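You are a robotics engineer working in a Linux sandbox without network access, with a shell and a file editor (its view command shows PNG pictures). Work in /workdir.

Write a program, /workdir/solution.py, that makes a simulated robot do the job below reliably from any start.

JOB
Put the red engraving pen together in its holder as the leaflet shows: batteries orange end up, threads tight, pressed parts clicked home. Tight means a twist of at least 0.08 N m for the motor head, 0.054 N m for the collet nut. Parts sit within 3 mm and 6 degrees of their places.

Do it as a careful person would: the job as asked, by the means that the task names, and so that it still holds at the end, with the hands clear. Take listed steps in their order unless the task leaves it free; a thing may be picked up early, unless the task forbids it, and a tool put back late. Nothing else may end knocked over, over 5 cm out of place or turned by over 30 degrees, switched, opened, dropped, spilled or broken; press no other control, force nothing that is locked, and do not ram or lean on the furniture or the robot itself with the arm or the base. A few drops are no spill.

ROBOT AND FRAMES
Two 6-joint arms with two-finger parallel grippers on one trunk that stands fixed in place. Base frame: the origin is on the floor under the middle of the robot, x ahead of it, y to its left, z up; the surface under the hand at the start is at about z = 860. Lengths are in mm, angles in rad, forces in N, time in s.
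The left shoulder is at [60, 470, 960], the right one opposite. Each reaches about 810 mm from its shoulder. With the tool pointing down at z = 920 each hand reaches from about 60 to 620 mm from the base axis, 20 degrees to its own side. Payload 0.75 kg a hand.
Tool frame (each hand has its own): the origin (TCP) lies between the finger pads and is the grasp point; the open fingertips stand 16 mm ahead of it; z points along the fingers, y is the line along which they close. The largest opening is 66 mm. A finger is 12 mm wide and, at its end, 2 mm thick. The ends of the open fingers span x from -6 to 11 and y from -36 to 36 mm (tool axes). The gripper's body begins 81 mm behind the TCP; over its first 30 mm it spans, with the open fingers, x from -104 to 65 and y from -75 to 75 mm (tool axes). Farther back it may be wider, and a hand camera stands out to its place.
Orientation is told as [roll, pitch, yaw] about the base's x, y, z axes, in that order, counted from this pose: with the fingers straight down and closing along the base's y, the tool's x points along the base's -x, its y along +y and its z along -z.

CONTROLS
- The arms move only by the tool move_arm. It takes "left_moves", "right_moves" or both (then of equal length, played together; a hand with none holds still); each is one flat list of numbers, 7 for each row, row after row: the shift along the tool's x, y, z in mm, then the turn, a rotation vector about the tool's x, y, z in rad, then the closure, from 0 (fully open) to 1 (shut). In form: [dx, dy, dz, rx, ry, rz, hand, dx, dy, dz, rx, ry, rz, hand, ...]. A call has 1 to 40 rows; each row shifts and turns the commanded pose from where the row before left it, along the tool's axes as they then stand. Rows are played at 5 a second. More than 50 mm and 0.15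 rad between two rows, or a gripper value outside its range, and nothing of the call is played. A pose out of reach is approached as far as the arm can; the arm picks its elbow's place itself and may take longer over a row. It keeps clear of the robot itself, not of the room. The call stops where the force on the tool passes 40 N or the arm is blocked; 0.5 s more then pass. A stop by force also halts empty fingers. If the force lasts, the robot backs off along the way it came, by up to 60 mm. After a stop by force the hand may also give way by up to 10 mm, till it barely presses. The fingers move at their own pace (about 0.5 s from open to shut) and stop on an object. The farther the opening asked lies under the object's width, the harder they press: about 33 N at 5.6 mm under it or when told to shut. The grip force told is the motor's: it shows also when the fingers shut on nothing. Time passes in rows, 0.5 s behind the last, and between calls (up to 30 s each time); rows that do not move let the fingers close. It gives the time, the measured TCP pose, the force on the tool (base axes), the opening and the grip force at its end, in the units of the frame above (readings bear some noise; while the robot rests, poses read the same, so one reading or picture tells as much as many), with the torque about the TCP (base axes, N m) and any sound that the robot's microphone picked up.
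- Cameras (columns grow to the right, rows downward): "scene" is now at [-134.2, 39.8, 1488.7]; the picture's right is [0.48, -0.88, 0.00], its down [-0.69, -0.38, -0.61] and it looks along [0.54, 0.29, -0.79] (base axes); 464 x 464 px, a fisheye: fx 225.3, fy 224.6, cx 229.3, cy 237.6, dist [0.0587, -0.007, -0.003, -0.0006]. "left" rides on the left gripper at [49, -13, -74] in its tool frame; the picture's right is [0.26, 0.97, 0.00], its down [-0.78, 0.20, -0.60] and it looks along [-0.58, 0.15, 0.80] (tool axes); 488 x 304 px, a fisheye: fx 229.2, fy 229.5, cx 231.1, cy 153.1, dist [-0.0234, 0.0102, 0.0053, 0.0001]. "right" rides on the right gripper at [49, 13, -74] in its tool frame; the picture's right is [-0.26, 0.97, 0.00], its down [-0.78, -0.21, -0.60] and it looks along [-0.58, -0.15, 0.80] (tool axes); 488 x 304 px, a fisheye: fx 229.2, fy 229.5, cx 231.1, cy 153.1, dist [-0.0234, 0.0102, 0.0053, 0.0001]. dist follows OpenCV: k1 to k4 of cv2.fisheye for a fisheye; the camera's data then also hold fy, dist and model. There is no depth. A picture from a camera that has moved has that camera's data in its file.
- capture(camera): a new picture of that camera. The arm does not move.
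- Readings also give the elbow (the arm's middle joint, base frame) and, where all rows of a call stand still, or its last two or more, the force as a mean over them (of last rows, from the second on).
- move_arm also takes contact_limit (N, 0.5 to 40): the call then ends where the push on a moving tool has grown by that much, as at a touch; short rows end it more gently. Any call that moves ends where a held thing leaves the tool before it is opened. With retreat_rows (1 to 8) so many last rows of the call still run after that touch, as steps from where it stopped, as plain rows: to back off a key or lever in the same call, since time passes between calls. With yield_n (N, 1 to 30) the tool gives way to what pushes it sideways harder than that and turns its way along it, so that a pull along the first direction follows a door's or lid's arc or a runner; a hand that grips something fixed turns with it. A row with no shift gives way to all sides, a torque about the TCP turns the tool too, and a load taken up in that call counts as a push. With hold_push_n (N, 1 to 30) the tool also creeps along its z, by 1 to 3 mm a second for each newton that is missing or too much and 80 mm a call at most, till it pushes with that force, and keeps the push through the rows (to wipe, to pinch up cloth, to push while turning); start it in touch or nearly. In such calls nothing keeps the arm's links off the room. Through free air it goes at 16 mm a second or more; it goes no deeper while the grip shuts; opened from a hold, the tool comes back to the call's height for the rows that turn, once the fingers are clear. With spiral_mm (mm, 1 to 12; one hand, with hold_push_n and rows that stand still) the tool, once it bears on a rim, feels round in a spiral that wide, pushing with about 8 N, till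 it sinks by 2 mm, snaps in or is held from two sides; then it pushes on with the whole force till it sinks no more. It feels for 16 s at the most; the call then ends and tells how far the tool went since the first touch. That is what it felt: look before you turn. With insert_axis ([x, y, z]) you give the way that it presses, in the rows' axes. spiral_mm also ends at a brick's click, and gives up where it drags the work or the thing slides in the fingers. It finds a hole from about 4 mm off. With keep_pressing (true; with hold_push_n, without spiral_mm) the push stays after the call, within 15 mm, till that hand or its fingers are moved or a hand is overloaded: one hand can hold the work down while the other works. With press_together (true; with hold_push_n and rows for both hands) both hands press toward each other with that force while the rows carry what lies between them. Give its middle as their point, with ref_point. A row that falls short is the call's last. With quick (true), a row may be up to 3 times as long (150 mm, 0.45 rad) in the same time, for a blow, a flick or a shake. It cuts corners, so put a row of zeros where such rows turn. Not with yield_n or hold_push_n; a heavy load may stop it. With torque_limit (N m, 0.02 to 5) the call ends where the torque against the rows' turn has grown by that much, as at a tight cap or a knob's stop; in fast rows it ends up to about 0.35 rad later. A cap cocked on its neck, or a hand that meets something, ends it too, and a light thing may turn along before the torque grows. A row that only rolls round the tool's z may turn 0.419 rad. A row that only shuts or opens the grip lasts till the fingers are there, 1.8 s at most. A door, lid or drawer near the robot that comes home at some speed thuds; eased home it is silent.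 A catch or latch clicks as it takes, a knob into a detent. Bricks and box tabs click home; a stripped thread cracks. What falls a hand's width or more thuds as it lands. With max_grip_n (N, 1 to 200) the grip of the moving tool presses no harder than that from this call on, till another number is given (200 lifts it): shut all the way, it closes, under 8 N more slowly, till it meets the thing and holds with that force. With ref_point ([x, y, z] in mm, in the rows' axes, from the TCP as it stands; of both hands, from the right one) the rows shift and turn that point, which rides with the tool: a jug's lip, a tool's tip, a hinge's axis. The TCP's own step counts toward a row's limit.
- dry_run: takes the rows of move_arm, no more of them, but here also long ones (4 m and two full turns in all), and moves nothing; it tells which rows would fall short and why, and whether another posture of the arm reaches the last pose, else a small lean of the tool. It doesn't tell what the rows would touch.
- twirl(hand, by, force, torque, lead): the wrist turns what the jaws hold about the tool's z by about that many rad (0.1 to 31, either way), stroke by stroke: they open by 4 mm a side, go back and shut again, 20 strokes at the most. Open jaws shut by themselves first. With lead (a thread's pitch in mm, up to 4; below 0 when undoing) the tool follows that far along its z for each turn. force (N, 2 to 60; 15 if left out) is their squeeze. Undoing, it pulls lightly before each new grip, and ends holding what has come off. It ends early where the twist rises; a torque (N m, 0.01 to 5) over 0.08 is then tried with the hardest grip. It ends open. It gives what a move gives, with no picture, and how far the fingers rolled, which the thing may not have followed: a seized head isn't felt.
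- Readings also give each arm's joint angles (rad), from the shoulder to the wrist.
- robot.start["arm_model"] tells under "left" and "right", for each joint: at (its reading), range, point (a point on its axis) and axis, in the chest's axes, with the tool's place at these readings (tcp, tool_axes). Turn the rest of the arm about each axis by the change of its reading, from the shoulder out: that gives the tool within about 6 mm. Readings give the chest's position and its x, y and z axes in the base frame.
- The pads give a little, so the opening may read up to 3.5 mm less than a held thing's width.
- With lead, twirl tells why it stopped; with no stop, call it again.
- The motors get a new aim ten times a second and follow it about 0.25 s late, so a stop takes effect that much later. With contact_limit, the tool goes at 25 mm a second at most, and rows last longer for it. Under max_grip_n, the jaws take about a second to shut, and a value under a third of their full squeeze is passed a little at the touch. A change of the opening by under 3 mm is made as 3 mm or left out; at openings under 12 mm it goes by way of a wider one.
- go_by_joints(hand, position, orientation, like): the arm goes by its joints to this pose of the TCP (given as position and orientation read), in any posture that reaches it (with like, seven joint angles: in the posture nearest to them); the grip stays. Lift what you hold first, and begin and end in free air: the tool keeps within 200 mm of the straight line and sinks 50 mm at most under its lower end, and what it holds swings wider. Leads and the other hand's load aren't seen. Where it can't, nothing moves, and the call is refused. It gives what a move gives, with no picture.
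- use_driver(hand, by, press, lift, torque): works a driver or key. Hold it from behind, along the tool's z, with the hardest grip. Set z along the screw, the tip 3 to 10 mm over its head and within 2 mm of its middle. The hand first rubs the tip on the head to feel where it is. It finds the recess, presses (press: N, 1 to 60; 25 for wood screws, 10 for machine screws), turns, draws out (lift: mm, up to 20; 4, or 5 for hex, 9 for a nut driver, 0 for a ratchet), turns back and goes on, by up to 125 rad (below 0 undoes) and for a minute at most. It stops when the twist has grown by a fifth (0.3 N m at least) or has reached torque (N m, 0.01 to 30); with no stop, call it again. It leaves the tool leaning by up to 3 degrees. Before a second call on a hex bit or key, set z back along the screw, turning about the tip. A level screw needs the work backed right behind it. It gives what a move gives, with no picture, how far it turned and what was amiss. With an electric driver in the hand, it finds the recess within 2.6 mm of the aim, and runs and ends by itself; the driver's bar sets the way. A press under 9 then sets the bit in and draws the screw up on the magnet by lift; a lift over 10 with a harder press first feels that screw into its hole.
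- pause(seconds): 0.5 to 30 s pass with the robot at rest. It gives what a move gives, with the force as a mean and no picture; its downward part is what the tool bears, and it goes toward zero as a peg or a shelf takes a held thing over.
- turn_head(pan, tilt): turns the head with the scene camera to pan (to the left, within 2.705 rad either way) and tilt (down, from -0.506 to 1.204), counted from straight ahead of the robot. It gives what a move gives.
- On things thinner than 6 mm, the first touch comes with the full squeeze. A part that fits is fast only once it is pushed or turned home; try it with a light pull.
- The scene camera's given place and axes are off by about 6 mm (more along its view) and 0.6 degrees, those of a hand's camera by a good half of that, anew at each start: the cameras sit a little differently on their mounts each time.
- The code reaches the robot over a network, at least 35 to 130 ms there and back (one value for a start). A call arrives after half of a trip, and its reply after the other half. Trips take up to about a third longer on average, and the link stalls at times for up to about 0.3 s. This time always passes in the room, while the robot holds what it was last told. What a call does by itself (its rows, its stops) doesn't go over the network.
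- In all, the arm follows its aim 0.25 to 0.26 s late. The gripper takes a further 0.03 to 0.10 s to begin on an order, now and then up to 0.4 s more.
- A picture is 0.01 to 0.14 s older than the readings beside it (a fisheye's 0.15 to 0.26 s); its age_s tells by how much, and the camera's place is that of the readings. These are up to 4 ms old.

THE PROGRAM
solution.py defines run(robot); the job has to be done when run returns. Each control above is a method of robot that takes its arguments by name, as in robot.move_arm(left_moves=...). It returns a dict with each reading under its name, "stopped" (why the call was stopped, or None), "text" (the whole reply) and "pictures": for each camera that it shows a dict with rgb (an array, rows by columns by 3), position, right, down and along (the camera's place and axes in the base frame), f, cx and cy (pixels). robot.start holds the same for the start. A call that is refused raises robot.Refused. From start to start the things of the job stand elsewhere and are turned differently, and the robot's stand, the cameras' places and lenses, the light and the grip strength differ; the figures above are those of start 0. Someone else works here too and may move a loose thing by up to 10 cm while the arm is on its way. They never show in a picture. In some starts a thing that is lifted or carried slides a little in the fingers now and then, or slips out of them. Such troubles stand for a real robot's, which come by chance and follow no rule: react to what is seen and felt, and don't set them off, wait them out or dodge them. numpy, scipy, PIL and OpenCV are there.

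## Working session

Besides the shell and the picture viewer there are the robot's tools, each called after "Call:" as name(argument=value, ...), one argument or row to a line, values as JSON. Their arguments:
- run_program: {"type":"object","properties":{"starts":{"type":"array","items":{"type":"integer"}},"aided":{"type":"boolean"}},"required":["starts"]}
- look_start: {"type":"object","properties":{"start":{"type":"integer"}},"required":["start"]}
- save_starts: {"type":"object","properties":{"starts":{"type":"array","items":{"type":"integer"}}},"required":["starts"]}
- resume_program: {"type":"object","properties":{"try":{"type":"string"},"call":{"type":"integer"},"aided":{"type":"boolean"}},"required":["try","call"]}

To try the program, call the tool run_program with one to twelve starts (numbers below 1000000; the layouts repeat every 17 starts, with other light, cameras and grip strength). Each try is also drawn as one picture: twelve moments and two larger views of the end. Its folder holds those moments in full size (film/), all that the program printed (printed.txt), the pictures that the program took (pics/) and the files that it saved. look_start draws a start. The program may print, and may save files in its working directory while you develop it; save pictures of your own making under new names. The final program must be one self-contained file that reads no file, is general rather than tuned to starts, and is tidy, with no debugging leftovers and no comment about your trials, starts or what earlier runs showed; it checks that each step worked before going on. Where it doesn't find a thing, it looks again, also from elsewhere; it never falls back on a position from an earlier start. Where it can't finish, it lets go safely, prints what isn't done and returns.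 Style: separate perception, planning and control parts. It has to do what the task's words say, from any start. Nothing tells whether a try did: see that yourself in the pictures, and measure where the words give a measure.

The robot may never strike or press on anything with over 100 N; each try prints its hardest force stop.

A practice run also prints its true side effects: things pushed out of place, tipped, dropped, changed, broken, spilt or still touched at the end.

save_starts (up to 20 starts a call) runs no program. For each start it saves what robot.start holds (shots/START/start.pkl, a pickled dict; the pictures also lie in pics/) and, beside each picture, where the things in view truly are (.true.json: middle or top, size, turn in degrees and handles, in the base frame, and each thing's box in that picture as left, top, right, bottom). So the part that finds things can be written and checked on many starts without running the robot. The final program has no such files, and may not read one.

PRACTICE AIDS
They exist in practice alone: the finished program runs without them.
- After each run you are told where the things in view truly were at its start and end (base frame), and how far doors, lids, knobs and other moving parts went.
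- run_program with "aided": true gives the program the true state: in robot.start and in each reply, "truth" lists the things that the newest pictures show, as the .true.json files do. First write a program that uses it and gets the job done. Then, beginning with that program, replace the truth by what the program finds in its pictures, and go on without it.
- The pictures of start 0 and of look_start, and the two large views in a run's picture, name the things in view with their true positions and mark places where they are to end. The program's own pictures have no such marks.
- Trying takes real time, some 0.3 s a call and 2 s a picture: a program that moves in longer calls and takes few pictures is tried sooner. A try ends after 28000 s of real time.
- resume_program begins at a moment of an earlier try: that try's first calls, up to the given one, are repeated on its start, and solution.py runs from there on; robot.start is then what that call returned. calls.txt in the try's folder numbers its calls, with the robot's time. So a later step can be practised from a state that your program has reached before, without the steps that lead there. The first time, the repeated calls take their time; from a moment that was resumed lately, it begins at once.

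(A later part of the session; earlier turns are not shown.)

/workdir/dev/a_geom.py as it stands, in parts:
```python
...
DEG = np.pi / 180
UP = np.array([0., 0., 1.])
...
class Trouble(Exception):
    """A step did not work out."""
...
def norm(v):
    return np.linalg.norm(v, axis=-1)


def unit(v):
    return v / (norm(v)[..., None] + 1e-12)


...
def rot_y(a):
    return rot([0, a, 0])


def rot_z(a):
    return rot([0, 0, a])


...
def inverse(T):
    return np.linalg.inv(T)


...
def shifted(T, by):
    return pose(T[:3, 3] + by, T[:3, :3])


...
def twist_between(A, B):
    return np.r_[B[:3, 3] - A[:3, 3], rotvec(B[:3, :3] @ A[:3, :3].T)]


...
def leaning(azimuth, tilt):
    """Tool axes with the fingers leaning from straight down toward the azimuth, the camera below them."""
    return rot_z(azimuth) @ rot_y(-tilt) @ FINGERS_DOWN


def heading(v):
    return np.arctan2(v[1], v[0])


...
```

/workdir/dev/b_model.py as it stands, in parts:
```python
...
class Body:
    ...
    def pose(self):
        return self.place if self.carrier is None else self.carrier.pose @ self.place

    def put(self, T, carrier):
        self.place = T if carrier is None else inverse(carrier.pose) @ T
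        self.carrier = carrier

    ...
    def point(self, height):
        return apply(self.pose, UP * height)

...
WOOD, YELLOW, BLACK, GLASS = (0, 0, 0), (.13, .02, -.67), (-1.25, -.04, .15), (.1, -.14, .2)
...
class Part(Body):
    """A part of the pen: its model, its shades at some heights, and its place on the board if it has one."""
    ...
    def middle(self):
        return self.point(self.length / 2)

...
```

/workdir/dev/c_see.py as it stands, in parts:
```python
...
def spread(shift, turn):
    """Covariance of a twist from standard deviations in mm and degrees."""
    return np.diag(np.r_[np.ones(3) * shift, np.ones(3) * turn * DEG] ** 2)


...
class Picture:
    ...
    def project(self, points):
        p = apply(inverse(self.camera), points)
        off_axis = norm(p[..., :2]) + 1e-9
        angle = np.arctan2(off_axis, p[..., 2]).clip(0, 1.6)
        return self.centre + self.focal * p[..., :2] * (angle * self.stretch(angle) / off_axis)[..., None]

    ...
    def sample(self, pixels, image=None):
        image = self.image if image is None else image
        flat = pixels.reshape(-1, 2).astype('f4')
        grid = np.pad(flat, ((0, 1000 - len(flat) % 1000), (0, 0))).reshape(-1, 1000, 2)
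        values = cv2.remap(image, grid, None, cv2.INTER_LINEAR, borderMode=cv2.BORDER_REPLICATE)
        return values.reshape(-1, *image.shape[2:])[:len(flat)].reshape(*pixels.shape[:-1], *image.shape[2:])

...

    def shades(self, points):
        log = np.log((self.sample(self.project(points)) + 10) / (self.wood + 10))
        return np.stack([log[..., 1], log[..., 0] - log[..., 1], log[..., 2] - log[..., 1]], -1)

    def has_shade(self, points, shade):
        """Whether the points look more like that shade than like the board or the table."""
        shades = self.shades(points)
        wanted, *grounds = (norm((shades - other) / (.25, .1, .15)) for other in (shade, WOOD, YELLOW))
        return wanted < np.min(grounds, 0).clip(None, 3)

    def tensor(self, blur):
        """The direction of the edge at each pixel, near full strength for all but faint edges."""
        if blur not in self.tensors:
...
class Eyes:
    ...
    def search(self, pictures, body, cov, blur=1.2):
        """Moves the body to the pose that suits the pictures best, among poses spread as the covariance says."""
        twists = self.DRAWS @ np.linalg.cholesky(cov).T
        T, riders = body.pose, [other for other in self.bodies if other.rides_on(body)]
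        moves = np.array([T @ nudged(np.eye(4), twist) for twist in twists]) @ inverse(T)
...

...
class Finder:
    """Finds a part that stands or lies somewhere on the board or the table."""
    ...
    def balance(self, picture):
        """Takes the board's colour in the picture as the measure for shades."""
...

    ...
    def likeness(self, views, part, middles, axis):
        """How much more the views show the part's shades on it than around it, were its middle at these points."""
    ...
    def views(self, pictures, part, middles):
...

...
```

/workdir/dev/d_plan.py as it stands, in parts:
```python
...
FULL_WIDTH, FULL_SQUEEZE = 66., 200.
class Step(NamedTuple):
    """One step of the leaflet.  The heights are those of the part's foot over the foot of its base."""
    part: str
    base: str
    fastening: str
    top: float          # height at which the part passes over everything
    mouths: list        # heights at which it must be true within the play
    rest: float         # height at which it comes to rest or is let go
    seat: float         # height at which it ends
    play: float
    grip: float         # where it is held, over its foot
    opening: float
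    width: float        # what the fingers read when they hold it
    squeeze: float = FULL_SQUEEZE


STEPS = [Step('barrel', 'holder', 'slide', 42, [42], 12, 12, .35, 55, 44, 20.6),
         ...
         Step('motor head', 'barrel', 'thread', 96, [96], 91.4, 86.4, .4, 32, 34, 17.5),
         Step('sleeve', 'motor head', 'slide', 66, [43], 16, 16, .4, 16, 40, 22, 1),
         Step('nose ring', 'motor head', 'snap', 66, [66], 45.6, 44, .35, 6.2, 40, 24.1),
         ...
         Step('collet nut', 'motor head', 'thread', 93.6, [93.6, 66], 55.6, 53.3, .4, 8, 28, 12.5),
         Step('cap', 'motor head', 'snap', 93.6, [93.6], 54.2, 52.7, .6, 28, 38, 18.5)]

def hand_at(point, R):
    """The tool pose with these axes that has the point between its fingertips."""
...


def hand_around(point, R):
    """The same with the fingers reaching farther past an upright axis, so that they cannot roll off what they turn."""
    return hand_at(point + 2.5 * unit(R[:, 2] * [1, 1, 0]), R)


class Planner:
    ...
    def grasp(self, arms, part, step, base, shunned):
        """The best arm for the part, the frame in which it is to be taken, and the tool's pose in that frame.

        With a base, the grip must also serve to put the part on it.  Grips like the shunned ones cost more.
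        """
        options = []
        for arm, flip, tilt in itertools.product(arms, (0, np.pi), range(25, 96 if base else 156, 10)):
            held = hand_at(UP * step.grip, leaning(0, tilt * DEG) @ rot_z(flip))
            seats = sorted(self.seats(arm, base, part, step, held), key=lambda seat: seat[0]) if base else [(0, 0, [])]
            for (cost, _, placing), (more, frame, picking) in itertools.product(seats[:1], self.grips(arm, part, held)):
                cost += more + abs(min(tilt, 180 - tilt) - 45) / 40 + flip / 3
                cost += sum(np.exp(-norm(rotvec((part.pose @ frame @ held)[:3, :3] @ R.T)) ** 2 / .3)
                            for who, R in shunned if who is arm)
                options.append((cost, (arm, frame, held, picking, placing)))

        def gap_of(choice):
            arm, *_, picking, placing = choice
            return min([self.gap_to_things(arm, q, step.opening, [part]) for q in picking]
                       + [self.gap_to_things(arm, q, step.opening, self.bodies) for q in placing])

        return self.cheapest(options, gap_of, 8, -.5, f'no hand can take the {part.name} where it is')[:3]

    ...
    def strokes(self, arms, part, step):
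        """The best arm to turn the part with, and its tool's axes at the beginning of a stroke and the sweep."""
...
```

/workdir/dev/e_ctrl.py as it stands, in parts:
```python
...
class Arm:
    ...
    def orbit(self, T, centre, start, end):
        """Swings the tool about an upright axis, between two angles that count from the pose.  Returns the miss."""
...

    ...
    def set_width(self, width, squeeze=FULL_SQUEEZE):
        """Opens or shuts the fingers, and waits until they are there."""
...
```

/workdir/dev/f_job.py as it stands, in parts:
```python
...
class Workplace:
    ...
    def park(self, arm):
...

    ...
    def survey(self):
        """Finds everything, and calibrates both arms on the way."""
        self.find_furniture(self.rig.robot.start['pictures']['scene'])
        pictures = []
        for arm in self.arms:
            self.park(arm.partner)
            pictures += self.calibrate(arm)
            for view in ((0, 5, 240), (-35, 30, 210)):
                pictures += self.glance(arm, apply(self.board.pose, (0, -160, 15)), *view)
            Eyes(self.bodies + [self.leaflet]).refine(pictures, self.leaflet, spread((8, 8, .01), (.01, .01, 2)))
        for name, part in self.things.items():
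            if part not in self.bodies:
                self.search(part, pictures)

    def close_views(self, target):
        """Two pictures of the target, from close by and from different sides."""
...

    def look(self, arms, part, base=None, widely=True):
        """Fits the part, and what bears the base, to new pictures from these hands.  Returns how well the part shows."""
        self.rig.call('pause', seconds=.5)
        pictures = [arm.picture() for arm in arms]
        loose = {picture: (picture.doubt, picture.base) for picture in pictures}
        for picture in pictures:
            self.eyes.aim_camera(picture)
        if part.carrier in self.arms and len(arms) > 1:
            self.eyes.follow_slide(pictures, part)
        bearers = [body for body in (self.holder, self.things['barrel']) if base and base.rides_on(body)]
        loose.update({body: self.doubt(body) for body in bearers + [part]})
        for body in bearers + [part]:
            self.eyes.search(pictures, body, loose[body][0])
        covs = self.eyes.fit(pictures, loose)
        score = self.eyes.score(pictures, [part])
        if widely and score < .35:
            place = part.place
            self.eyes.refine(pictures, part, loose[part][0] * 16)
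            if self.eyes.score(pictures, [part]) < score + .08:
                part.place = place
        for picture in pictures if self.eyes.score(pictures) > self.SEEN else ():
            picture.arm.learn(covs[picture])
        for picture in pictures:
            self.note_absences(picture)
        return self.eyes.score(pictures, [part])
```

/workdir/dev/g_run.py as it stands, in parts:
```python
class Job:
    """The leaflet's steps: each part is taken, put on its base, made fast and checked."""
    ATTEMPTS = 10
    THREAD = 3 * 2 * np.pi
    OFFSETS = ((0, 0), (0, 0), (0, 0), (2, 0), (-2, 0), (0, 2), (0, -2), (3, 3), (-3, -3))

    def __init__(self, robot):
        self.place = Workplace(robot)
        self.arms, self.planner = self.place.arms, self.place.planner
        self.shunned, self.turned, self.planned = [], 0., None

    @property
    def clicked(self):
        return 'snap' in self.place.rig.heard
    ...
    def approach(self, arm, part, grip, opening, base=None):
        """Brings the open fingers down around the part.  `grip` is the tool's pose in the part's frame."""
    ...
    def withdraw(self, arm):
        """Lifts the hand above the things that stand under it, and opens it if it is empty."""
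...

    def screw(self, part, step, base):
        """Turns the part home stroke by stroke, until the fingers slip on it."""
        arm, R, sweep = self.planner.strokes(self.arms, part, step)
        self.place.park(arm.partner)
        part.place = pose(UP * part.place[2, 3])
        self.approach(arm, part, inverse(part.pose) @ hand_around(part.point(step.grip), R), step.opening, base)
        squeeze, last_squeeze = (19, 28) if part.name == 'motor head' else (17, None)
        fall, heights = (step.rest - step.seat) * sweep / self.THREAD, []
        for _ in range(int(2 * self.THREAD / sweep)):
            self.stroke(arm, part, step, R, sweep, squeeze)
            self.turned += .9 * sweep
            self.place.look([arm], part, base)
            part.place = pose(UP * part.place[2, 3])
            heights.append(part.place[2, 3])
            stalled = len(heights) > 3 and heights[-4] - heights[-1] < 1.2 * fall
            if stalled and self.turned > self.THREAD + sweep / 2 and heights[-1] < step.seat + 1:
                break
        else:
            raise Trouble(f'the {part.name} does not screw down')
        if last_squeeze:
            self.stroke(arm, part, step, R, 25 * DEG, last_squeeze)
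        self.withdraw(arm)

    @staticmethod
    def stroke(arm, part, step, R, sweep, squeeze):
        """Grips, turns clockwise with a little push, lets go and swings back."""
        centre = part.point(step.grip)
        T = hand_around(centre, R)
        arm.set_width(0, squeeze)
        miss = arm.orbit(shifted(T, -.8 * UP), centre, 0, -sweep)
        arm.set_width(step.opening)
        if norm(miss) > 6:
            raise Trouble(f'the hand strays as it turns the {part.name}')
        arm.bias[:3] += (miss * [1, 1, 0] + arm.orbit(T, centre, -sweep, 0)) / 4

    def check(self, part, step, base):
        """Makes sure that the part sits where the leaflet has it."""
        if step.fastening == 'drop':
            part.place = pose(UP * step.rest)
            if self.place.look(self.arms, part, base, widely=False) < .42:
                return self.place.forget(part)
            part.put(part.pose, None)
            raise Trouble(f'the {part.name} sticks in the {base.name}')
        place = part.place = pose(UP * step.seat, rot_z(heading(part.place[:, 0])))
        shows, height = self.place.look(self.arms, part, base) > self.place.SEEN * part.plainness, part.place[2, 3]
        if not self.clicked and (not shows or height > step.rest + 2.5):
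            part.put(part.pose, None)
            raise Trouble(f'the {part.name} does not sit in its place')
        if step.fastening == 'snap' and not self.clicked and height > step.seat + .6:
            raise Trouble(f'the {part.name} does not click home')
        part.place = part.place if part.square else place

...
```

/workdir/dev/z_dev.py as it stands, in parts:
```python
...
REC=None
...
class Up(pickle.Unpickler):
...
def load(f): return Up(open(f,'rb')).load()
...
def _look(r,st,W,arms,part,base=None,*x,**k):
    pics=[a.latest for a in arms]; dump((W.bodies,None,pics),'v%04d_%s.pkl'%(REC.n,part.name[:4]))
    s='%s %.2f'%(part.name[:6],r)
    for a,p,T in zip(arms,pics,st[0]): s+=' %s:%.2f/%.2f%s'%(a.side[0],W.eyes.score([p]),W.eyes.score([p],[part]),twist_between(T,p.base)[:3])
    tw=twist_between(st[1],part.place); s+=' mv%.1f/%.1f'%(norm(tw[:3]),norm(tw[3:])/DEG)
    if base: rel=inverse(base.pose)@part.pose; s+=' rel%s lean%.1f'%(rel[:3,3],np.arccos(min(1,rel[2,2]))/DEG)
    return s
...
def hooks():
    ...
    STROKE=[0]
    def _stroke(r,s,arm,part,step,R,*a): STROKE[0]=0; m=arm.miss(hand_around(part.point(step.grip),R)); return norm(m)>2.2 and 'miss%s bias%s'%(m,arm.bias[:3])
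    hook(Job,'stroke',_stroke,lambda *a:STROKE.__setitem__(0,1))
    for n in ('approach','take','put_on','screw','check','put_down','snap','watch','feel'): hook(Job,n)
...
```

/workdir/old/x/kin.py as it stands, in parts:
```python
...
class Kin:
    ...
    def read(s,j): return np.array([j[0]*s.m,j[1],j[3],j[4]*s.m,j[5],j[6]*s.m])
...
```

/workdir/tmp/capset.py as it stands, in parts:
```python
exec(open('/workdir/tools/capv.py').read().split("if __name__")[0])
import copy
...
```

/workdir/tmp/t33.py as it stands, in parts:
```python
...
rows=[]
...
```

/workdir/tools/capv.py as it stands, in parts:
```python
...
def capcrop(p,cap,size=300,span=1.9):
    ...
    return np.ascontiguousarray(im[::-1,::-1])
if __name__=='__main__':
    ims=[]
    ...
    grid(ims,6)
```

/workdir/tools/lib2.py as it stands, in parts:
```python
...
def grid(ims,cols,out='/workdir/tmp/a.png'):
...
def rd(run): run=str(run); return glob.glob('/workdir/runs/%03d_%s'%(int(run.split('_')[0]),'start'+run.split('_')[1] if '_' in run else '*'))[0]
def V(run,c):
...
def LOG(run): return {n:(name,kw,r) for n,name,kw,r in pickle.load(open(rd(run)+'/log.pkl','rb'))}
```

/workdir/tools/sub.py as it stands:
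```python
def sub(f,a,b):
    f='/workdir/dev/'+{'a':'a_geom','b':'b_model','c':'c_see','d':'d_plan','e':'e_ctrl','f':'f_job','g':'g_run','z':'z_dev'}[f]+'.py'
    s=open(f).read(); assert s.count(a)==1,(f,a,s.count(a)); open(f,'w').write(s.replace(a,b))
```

```bash
cd /workdir && ./pr 55_88 150 | head -70; ./pr 55_85 150 | sed -n '/STEP 4/,/STEP 5/p' | head -32;  ./pr 55_91 150 | sed -n '/STEP 6/,/STEP 7/p'
```

```text
0-0 find_furniture [429.1 42. ] [449. -405.5] cpu8
1-3 glance l ok 0.64 d260 t16 h-36 cpu3
3-5 glance l ok 0.58 d218 t35 h-80
5-7 glance l ok 0.61 d223 t25 h-19
7-9 glance l ok 0.62 d266 t16 h-57
9-11 glance l ok 0.60 d226 t25 h-85
12-14 glance r ok 0.56 d268 t13 h57 cpu3
14-16 glance r ok 0.56 d222 t35 h23
16-19 glance r ok 0.55 d225 t15 h80
19-21 glance r ok 0.54 d256 t5 h46
21-23 glance r ok 0.49 d222 t25 h15
23-23 find sleeve 0.33 edge 0.32 rel[-79.2 -167.9 23. ] t0 h-138 cpu12
23-25 glance r ok 0.57 d167 t16 h10
25-27 glance r ok 0.51 d189 t14 h81
27-27 find sleeve 0.56 edge 0.65 rel[-79.1 -167.9 23.1] t0 h-161
27-27 find cap 0.12 edge 0.16 rel[155.3 -69.3 10. ] t90 h-84 cpu18
27-30 glance r ok 0.49 d227 t15 h20
30-32 glance r ok 0.44 d297 t34 h19
32-32 find cap 0.05 edge 0.18 rel[155.5 -68.2 9.9] t91 h93
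32-36 glance l ok 0.59 d266 t15 h-60
36-38 glance l ok 0.61 d226 t25 h-30
38-41 glance r ok 0.54 d265 t5 h44
41-43 glance r ok 0.58 d222 t25 h15
43-43 find cap 0.12 edge 0.16 rel[152.6 -14.3 10. ] t90 h96 cpu22
43-45 glance l ok 0.44 d223 t15 h-59
45-48 glance l ok 0.58 d263 t25 h-1
48-48 find cap 0.05 edge 0.14 rel[154.6 -15.8 8.5] t90 h-90
48-50 glance l ok 0.62 d258 t5 h-34
50-52 glance l ok 0.62 d222 t25 h-6
52-55 glance r ok 0.67 d266 t25 h62
55-57 glance r ok 0.60 d266 t35 h33
57-57 find cap 0.09 edge 0.26 rel[168.7 -264.2 10. ] t90 h0 cpu25
57-60 glance l ok 0.57 d267 t5 h-33
60-64 glance l ok 0.66 d228 t15 h-14
64-67 glance r ok 0.63 d264 t15 h45
67-69 glance r ok 0.61 d267 t25 h18
69-69 find cap 0.12 edge 0.13 rel[8.2 -142.5 19. ] t90 h-84 cpu28
69-71 glance r ok 0.45 d184 t5 h-3
71-74 glance r ok 0.42 d257 t14 h54
74-74 find cap 0.00 edge 0.14 rel[8.2 -142.5 19. ] t90 h-84
74-76 glance l ok 0.57 d263 t5 h-59
76-78 glance l ok 0.50 d221 t25 h-29
78-81 glance r ok 0.56 d264 t5 h68
81-83 glance r ok 0.53 d223 t25 h33
83-83 find cap 0.10 edge 0.16 rel[151.3 -279.3 10. ] t90 h96 cpu26
 TROUBLE 83 search the cap is not to be found
Not done, since the cap is not to be found: barrel, first battery, second battery, motor head, sleeve, nose ring, burr, collet nut, cap
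END calls 84 t=277 real 579
 
== STEP 4 sleeve call 326 t=551 real 788
326-326 grasp right t45 h-50 part-tilt 45
332-334 look sleeve 0.06 r:0.07/0.06[-2.4 -1.2 -5.5] mv2.1/0.1
 TROUBLE 334 approach the sleeve is not where it was
336-338 glance l ok 0.39 d265 t5 h-59
338-341 glance l ok 0.36 d222 t25 h-29
341-345 glance r ok 0.44 d258 t4 h61
345-347 glance r ok 0.37 d215 t24 h32
347-347 find sleeve 0.25 edge 0.21 rel[139.7 -117.9 14. ] t0 h-131 cpu5
347-349 glance r unlocked 0.08 d297 t24 h3
349-351 glance r ok 0.38 d302 t6 h-3
351-351 find sleeve 0.09 edge 0.31 rel[135.8 -118.5 13.4] t3 h-10
351-355 glance l ok 0.34 d263 t6 h-68
355-357 glance l unlocked 0.16 d217 t24 h-36
357-360 glance r unlocked 0.19 d262 t5 h26
360-362 glance r unlocked 0.09 d222 t25 h14
362-362 find sleeve 0.35 edge 0.38 rel[122.2 -107.9 14. ] t0 h96 cpu8
362-364 glance r ok 0.42 d304 t15 h8
364-366 glance r ok 0.40 d307 t34 h-1
366-366 find sleeve 0.55 edge 0.64 rel[123.5 -107.7 13.7] t3 h9
366-366 grasp left t43 h-21 part-tilt 45
372-374 look sleeve 0.59 l:0.59/0.59[-1.2 0.7 -0.7] mv0.7/1.3
 TROUBLE 374 approach something seems to have been moved
376-380 glance l ok 0.35 d192 t25 h-97
380-383 glance l unlocked 0.24 d193 t25 h-19
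383-383 find_holder [20. -0.5 8.9] -8 score 0.50 cpu17
376-383 take_stock STOCK missed ['holder'] faint [] cpu21
383-383 grasp left t45 h-82 part-tilt 45
388-390 look sleeve 0.60 l:0.58/0.60[0.4 0.7 -1.1] mv0.2/1.0
391-393 align [-0.4 0.6 -1. ]
393-394 sink [1.3 -0.7 0.1]
394-396 set_width width 21.8
== STEP 6 burr call 401 t=643 real 880
401-401 grasp left t45 h-50 part-tilt 45
406-408 look burr 0.45 l:0.45/0.45[0.2 -0.7 -1.6] mv0.6/0.3
409-411 align [-0.1 -0.6 0.4]
411-412 sink [-0. -0.2 0.3]
412-413 set_width width 0.9
413-415 look burr 0.52 l:0.37/0.52[0.1 -0.2 -0.2] mv0.5/0.6
416-416 seating t44 h-63
419-422 look burr 0.55 l:0.52/0.58[-0.4 0.7 0.6] r:0.53/0.51[0.3 -0.6 -0.5] mv0.5/0.7 rel[-1.1 0.3 94.9] lean0.9
423-426 look burr 0.49 l:0.51/0.54[0.2 0.2 -0.1] r:0.51/0.43[-0.1 -0.1 -0.4] mv0.5/0.5 rel[0.6 -1.2 70.4] lean1.1
426-431 align [0.2 -0.2 -0.2]
431-437 sink [0.1 -0.6 -1.7]
437-440 look burr 0.49 l:0.50/0.49[0.1 -0.1 -0.9] r:0.51/0.47[-0.1 0. -0.2] mv5.6/0.5 rel[-0.2 -0.4 67.5] lean0.9
 TROUBLE 440 watch the burr has shifted in the fingers
441-441 seating t47 h-64
443-446 look burr 0.55 l:0.52/0.57[-0. 0. 0.2] r:0.51/0.51[0.2 0.3 0.3] mv5.3/0.5 rel[0.9 0.8 83.6] lean0.5
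 TROUBLE 446 watch the burr has shifted in the fingers
447-447 seating t46 h-64
450-453 look burr 0.54 l:0.53/0.57[-0. -0.1 0.3] r:0.53/0.49[-0.1 0.1 -0.5] mv0.2/0.1 rel[1. -0.6 90.4] lean0.2
454-457 look burr 0.51 l:0.52/0.56[-0.2 0.4 -0.2] r:0.50/0.44[0. -0.3 -0. ] mv0.1/0.1 rel[0.4 -1.3 70.6] lean0.3
457-458 align [0.2 -0. -2.4]
458-463 sink [0.1 -1.4 2.1]
463-468 sink [0. -0.6 -2.1]
468-469 press 6 [-0.1 -0.7 -1.8]
 ![470 move_arm] heard: snap
469-470 press 12 [0.1 -0.4 -0.7]
474-477 look burr 0.37 l:0.37/0.34[0.1 -0. 0.4] r:0.48/0.39[-0. 0. 0.1] mv0.4/0.5 rel[0.1 -0. 55.1] lean0.5
== STEP 7 collet nut call 477 t=741 real 1003
```

```bash
cd /workdir && cat > tmp/t37.py <<'E'
exec(open('/workdir/tools/capv.py').read().split("if __name__")[0])
np.set_printoptions(precision=2)
cap=Part('cap'); ims=[]
for c in (9,11,19,21,23,25,27,36,43,52,71,74):
    E,P,B=V('55_88',c); p=P[0]; F=Finder(E,B['board']); F.balance(p)
    cap.put(B['board'].pose@pose((8,-138,19),rot_z(99*DEG)@rot_y(np.pi/2))@pose(-UP*23),None)
    im=capcrop(p,cap); cv2.putText(im,str(c),(4,14),0,.5,(0,255,255)); ims.append(im)
    m=cap.middle[None]; v=F.views([p],cap,m); print(c,v[0][1],p.wood,p.shades(np.array([cap.point(h) for h in (10,23,36)])).mean(0),F.likeness(v,cap,m,cap.pose[:3,2]))
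grid(ims,6)
E
OMP_NUM_THREADS=1 python tmp/t37.py
```

```text
9 [ True] [237.34 213.65 168.71] [ 0.14 -0.12  0.23] [0.59]
11 [ True] [228.   206.56 170.63] [-0.   -0.08  0.13] [0.26]
19 [ True] [254.35 252.29 210.68] [ 0.01 -0.01  0.17] [0.]
21 [ True] [254.24 251.82 207.52] [ 0.01 -0.01  0.18] [0.]
23 [ True] [254.44 254.39 218.53] [-0.    0.    0.15] [0.]
25 [ True] [254.41 254.18 217.1 ] [ 0.   -0.    0.15] [0.]
27 [ True] [248.76 232.86 191.88] [ 0.06 -0.09  0.18] [0.59]
36 [ True] [217.7  194.52 153.45] [ 0.13 -0.13  0.22] [0.59]
43 [ True] [254.42 254.25 212.82] [-0.   -0.    0.17] [0.]
52 [False] [237.41 217.76 173.53] [-0.13 -0.04  0.1 ] [0.]
71 [ True] [253.59 236.68 190.49] [ 0.04 -0.1   0.2 ] [0.59]
74 [ True] [254.4  253.95 214.98] [ 0.   -0.    0.16] [0.]
```

View /workdir/tmp/a.png

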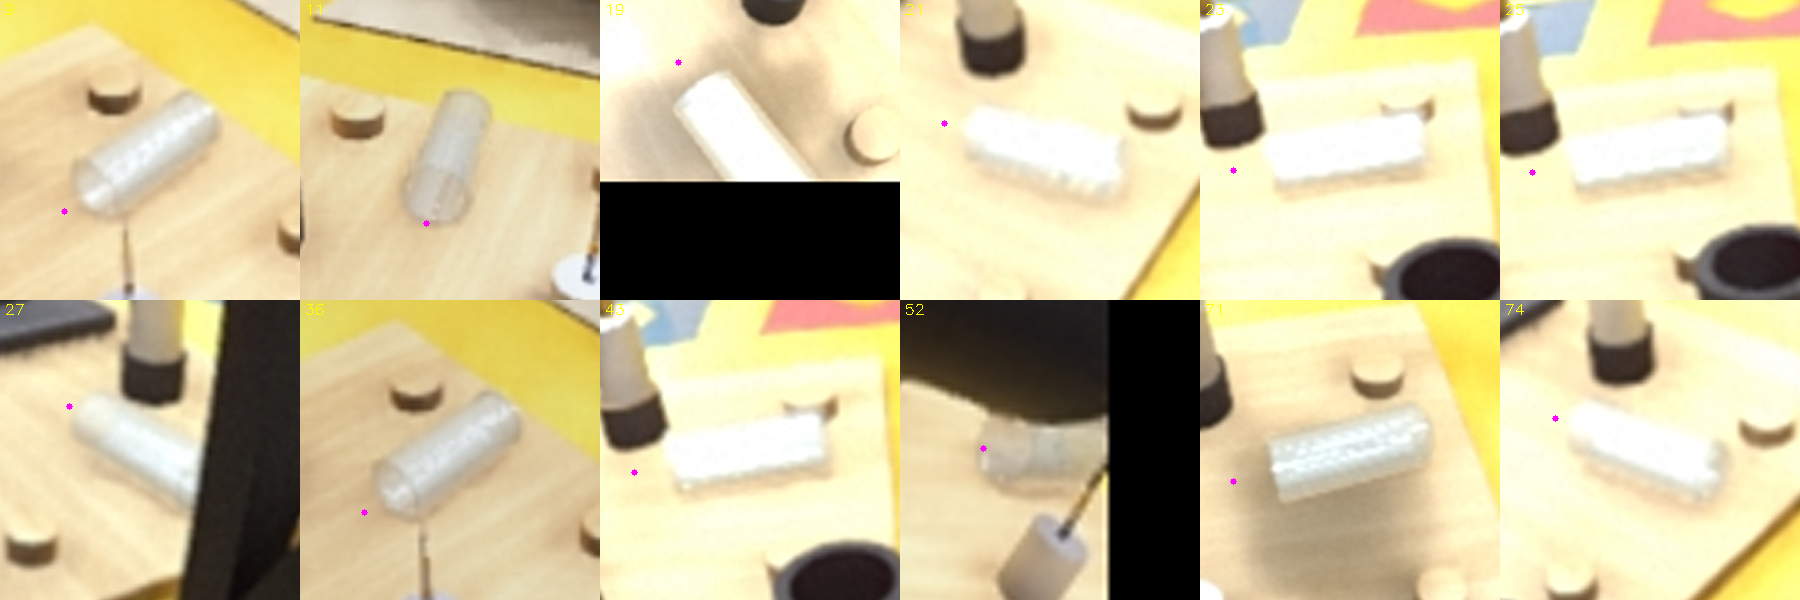

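```bash
cd /workdir && cat > tmp/t38.py <<'E'
exec(open('/workdir/tools/lib2.py').read())
np.set_printoptions(precision=2)
for run in sys.argv[1:]:
    L=LOG(run); n0=load(rd(run)+'/ck_7.pkl')[1]; n1=load(rd(run)+'/ck_8.pkl')[1]; rows=[]
    for n in range(n0,n1):
        name,kw,r=L[n]
        if name=='move_arm' and kw.get('max_grip_n') in (17,):
            side='left' if 'left_moves' in kw else 'right'; r2=L[n+1][2]; r3=L[n+3][2]
            E,P,B=V(run,n+5)
            rows.append((r2[side+'_grip_force'],r2[side+'_grip_width'],r2[side+'_torque'][2],B['collet nut'].place[2,3]))
    R=np.array(rows); print(run,'F%.0f'%R[:,0].mean(),'T',(R[:,2]*100).round().astype(int),'h',R[::3,3].round(1),'w',R[-4:,1])
E
OMP_NUM_THREADS=1 python tmp/t38.py 55_97 55_92 55_91 55_85 55_89 55_99 55_98 55_83 54_60 54_62 54_61 54_73
```

```text
55_97 F16 T [13 12 13 13 16 12 12 13 11 10 18 18 15] h [55.6 54.9 54.3 53.6 53.5] w [12.6 12.6 13.3 13.3]
55_92 F16 T [11  9 17 11 13 14 13  8  9 15 25 20 22] h [55.6 54.9 54.3 53.7 53.4] w [13.  12.6 12.6 12.2]
55_91 F16 T [14 14 12 14 15 14 11 14 14 10 24 24 25] h [55.5 54.9 54.3 53.6 53.4] w [12.9 13.2 13.2 13.2]
55_85 F16 T [ 8  8 13  8 15 12 14 11 12 10 22 14 15] h [55.6 54.9 54.2 53.6 53.4] w [12.5 12.5 12.6 12.6]
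55_89 F16 T [21 17 14 13 14 15 15 11 16 14 14 16 19 17] h [55.3 54.8 54.2 53.7 53.4] w [12.6 13.3 13.3 12.9]
55_99 F15 T [13 12 16 10 12 11  9 16 15 13 12 22 20 24] h [55.7 55.2 54.5 53.9 53.6] w [12.6 13.  13.  13. ]
55_98 F16 T [10 12 13 18 17 15 20 16 13 16 15 24 27 27] h [55.4 54.8 54.1 53.6 53.3] w [12.5 12.5 12.7 12.5]
55_83 F16 T [15 12 17 10 13 12  7  2 11 13 12 13 11 16 18 14 21] h [55.5 54.9 54.5 54.1 53.7 53.4] w [13.3 13.3 13.3 13.3]
54_60 F16 T [12 10  7  8  8 11 12 11 10 14 22 19 21] h [55.5 54.8 54.2 53.6 53.4] w [13.2 13.2 13.2 13.2]
54_62 F16 T [12 13 14 11  8 11 11  9 12 11 11 16 10 18] h [55.6 54.9 54.4 53.7 53.4] w [12.6 13.  13.  13. ]
54_61 F16 T [16 14 19 12 15 13 13 15 13 15 22 18 17] h [55.7 55.  54.4 53.7 53.6] w [12.5 12.5 13.3 13.3]
54_73 F15 T [16 14 16 15 19  9 14 16 17 15 19 16 13] h [55.4 54.8 54.1 53.6 53.3] w [12.6 12.6 12.8 12.8]
```

```bash
cd /workdir; PYTHONPATH=tools python - <<'E'
from sub import sub
sub('c','''    def shades(self, points):
        log = np.log((self.sample(self.project(points)) + 10) / (self.wood + 10))
        return np.stack([log[..., 1], log[..., 0] - log[..., 1], log[..., 2] - log[..., 1]], -1)

    def has_shade(self, points, shade):
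        """Whether the points look more like that shade than like the board or the table."""
        shades = self.shades(points)
        wanted, *grounds = (norm((shades - other) / (.25, .1, .15)) for other in (shade, WOOD, YELLOW))
        return wanted < np.min(grounds, 0).clip(None, 3)
''','''    def has_shade(self, points, shade):
        """Whether the points look more like that shade than like the board or the table."""
        seen, distances = np.log(self.sample(self.project(points)) + 10), []
        for green, red, blue in (shade, WOOD, YELLOW):
            off = seen - (np.log(self.wood + 10) + green + (red, 0, blue)).clip(None, np.log(255 + 10))
            distances.append(norm((off - off[..., 1:2] * (1, 0, 1)) / (.1, .25, .15)))
        return distances[0] < np.min(distances[1:], 0).clip(None, 3)
''')
sub('f','''            if part not in self.bodies:
                self.search(part, pictures)
''','''            if part not in self.bodies:
                with contextlib.suppress(Lost):
                    self.search(part, pictures)
''')
# grips
sub('d','''    squeeze: float = FULL_SQUEEZE
''','''    squeeze: float = FULL_SQUEEZE
    reach: float = 0.   # how far the fingers reach past its axis
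''')
sub('d',"40, 22, 1),","40, 22, 3.5, 3.5),")
sub('d',"28, 38, 18.5)]","28, 38, 18.5, FULL_SQUEEZE, 1)]")
sub('d','''def hand_around(point, R):
    """The same with the fingers reaching farther past an upright axis, so that they cannot roll off what they turn."""
    return hand_at(point + 2.5 * unit(R[:, 2] * [1, 1, 0]), R)
''','''def hand_around(point, R, reach=2.5):
    """The same with the fingers reaching farther past an upright axis, so that they cannot roll off."""
    return hand_at(point + reach * unit(R[:, 2] * [1, 1, 0]), R)
''')
sub('d',"held = hand_at(UP * step.grip, leaning(0, tilt * DEG) @ rot_z(flip))","held = hand_around(UP * step.grip, leaning(0, tilt * DEG) @ rot_z(flip), step.reach)")
# screwing
sub('f','''    def look(self, arms, part, base=None, widely=True):
        """Fits the part, and what bears the base, to new pictures from these hands.  Returns how well the part shows."""
''','''    def look(self, arms, part, base=None, widely=True, wrenched=False):
        """Fits the part, and what bears the base, to new pictures from these hands.  Returns how well the part shows.

        `widely` lets it search farther for a part that shows badly; `wrenched` tells that the holder may have turned.
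        """
''')
sub('f','''        for body in bearers + [part]:
''','''        if wrenched:
            loose[self.holder] = spread((1.2, 1.2, .03), (.03, .03, 5)), self.holder.place
        for body in bearers + [part]:
''')
s=open('dev/g_run.py').read()
a=s.index('    def screw(self'); b=s.index('    def check(self')
s=s[:a]+'''    def screw(self, part, step, base):
        """Turns the part down with a light grip until the fingers slip on it, and then tightens it with a firm one."""
        arm, R, sweep = self.planner.strokes(self.arms, part, step)
        self.place.park(arm.partner)
        part.place = pose(UP * part.place[2, 3])
        self.approach(arm, part, inverse(part.pose) @ hand_around(part.point(step.grip), R), step.opening, base)
        fall, heights = (step.rest - step.seat) * sweep / self.THREAD, []
        for _ in range(int(2 * self.THREAD / sweep)):
            tight = self.stroke(arm, part, step, R, sweep, self.LIGHT_SQUEEZE)
            self.turned += .9 * sweep
            heights.append(part.place[2, 3])
            stalled = len(heights) > 3 and heights[-4] - heights[-1] < 1.2 * fall and self.turned > self.THREAD + sweep / 2
            if (stalled or tight) and heights[-1] < step.seat + 1:
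                break
        else:
            raise Trouble(f'the {part.name} does not screw down')
        for _ in range(3):
            if self.stroke(arm, part, step, R, 20 * DEG, self.FIRM_SQUEEZE):
                break
        self.withdraw(arm)

    def stroke(self, arm, part, step, R, sweep, squeeze):
        """Grips, turns clockwise with a little push, lets go, swings back and looks.

        Returns whether the heavy holder has turned along, which takes about twice the twist that is asked for.
        """
        centre, holder = part.point(step.grip), self.place.holder
        T, before = hand_around(centre, R), holder.place
        arm.set_width(0, squeeze)
        miss = arm.orbit(shifted(T, -.8 * UP), centre, 0, -sweep)
        arm.set_width(step.opening)
        if norm(miss) > 6:
            raise Trouble(f'the hand strays as it turns the {part.name}')
        arm.bias[:3] += (miss * [1, 1, 0] + arm.orbit(T, centre, -sweep, 0)) / 4
        self.place.look([arm], part, part.carrier, wrenched=True)
        part.place = pose(UP * part.place[2, 3])
        return twist_between(before, holder.place)[5] < -2 * DEG

'''+s[b:]
open('dev/g_run.py','w').write(s)
sub('g','''    THREAD = 3 * 2 * np.pi
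''','''    THREAD = 3 * 2 * np.pi
    LIGHT_SQUEEZE, FIRM_SQUEEZE = 14., 30.
''')
sub('z','''    def _stroke(r,s,arm,part,step,R,*a): STROKE[0]=0; m=arm.miss(hand_around(part.point(step.grip),R)); return norm(m)>2.2 and 'miss%s bias%s'%(m,arm.bias[:3])
''','''    def _stroke(r,s,J,arm,part,step,R,sweep,sq):
        STROKE[0]=0; m=arm.miss(hand_around(part.point(step.grip),R)); H=J.place.holder.place; d=REC.log[-5][3]
        y={t['name'].split()[-1]:t['yaw'] for t in REC.truth or []}
        return '%d F%.0f T%.2f h%.1f holder%s %.1f miss%.1f bias%s %s'%(sq,d[arm.side+'_grip_force'],d[arm.side+'_torque'][2],part.place[2,3],H[:2,3]-(20,0),heading(H[:,0])/DEG,norm(m),arm.bias[:3],' '.join('%s%.0f'%(k[0].upper(),y[k]) for k in ('nut','head','barrel','holder') if k in y))+' TIGHT'*bool(r)
''')
sub('z','''    s='%s %.2f'%(part.name[:6],r)
''','''    s='%s %.2f'%(part.name[:6],r)
    if k.get('wrenched') and r>.35: return
''')
E
./mk dev; sed -i "s/p.shades(np.array(\[cap.point(h) for h in (10,23,36)\])).mean(0),//" tmp/t37.py; OMP_NUM_THREADS=1 python tmp/t37.py | cut -c1-70
```

```text
9 [ True] [237.34 213.65 168.71] [0.59]
11 [ True] [228.   206.56 170.63] [0.26]
19 [ True] [254.35 252.29 210.68] [0.59]
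21 [ True] [254.24 251.82 207.52] [0.59]
23 [ True] [254.44 254.39 218.53] [0.59]
25 [ True] [254.41 254.18 217.1 ] [0.59]
27 [ True] [248.76 232.86 191.88] [0.59]
36 [ True] [217.7  194.52 153.45] [0.59]
43 [ True] [254.42 254.25 212.82] [0.59]
52 [False] [237.41 217.76 173.53] [0.]
71 [ True] [253.59 236.68 190.49] [0.59]
74 [ True] [254.4  253.95 214.98] [0.59]
```

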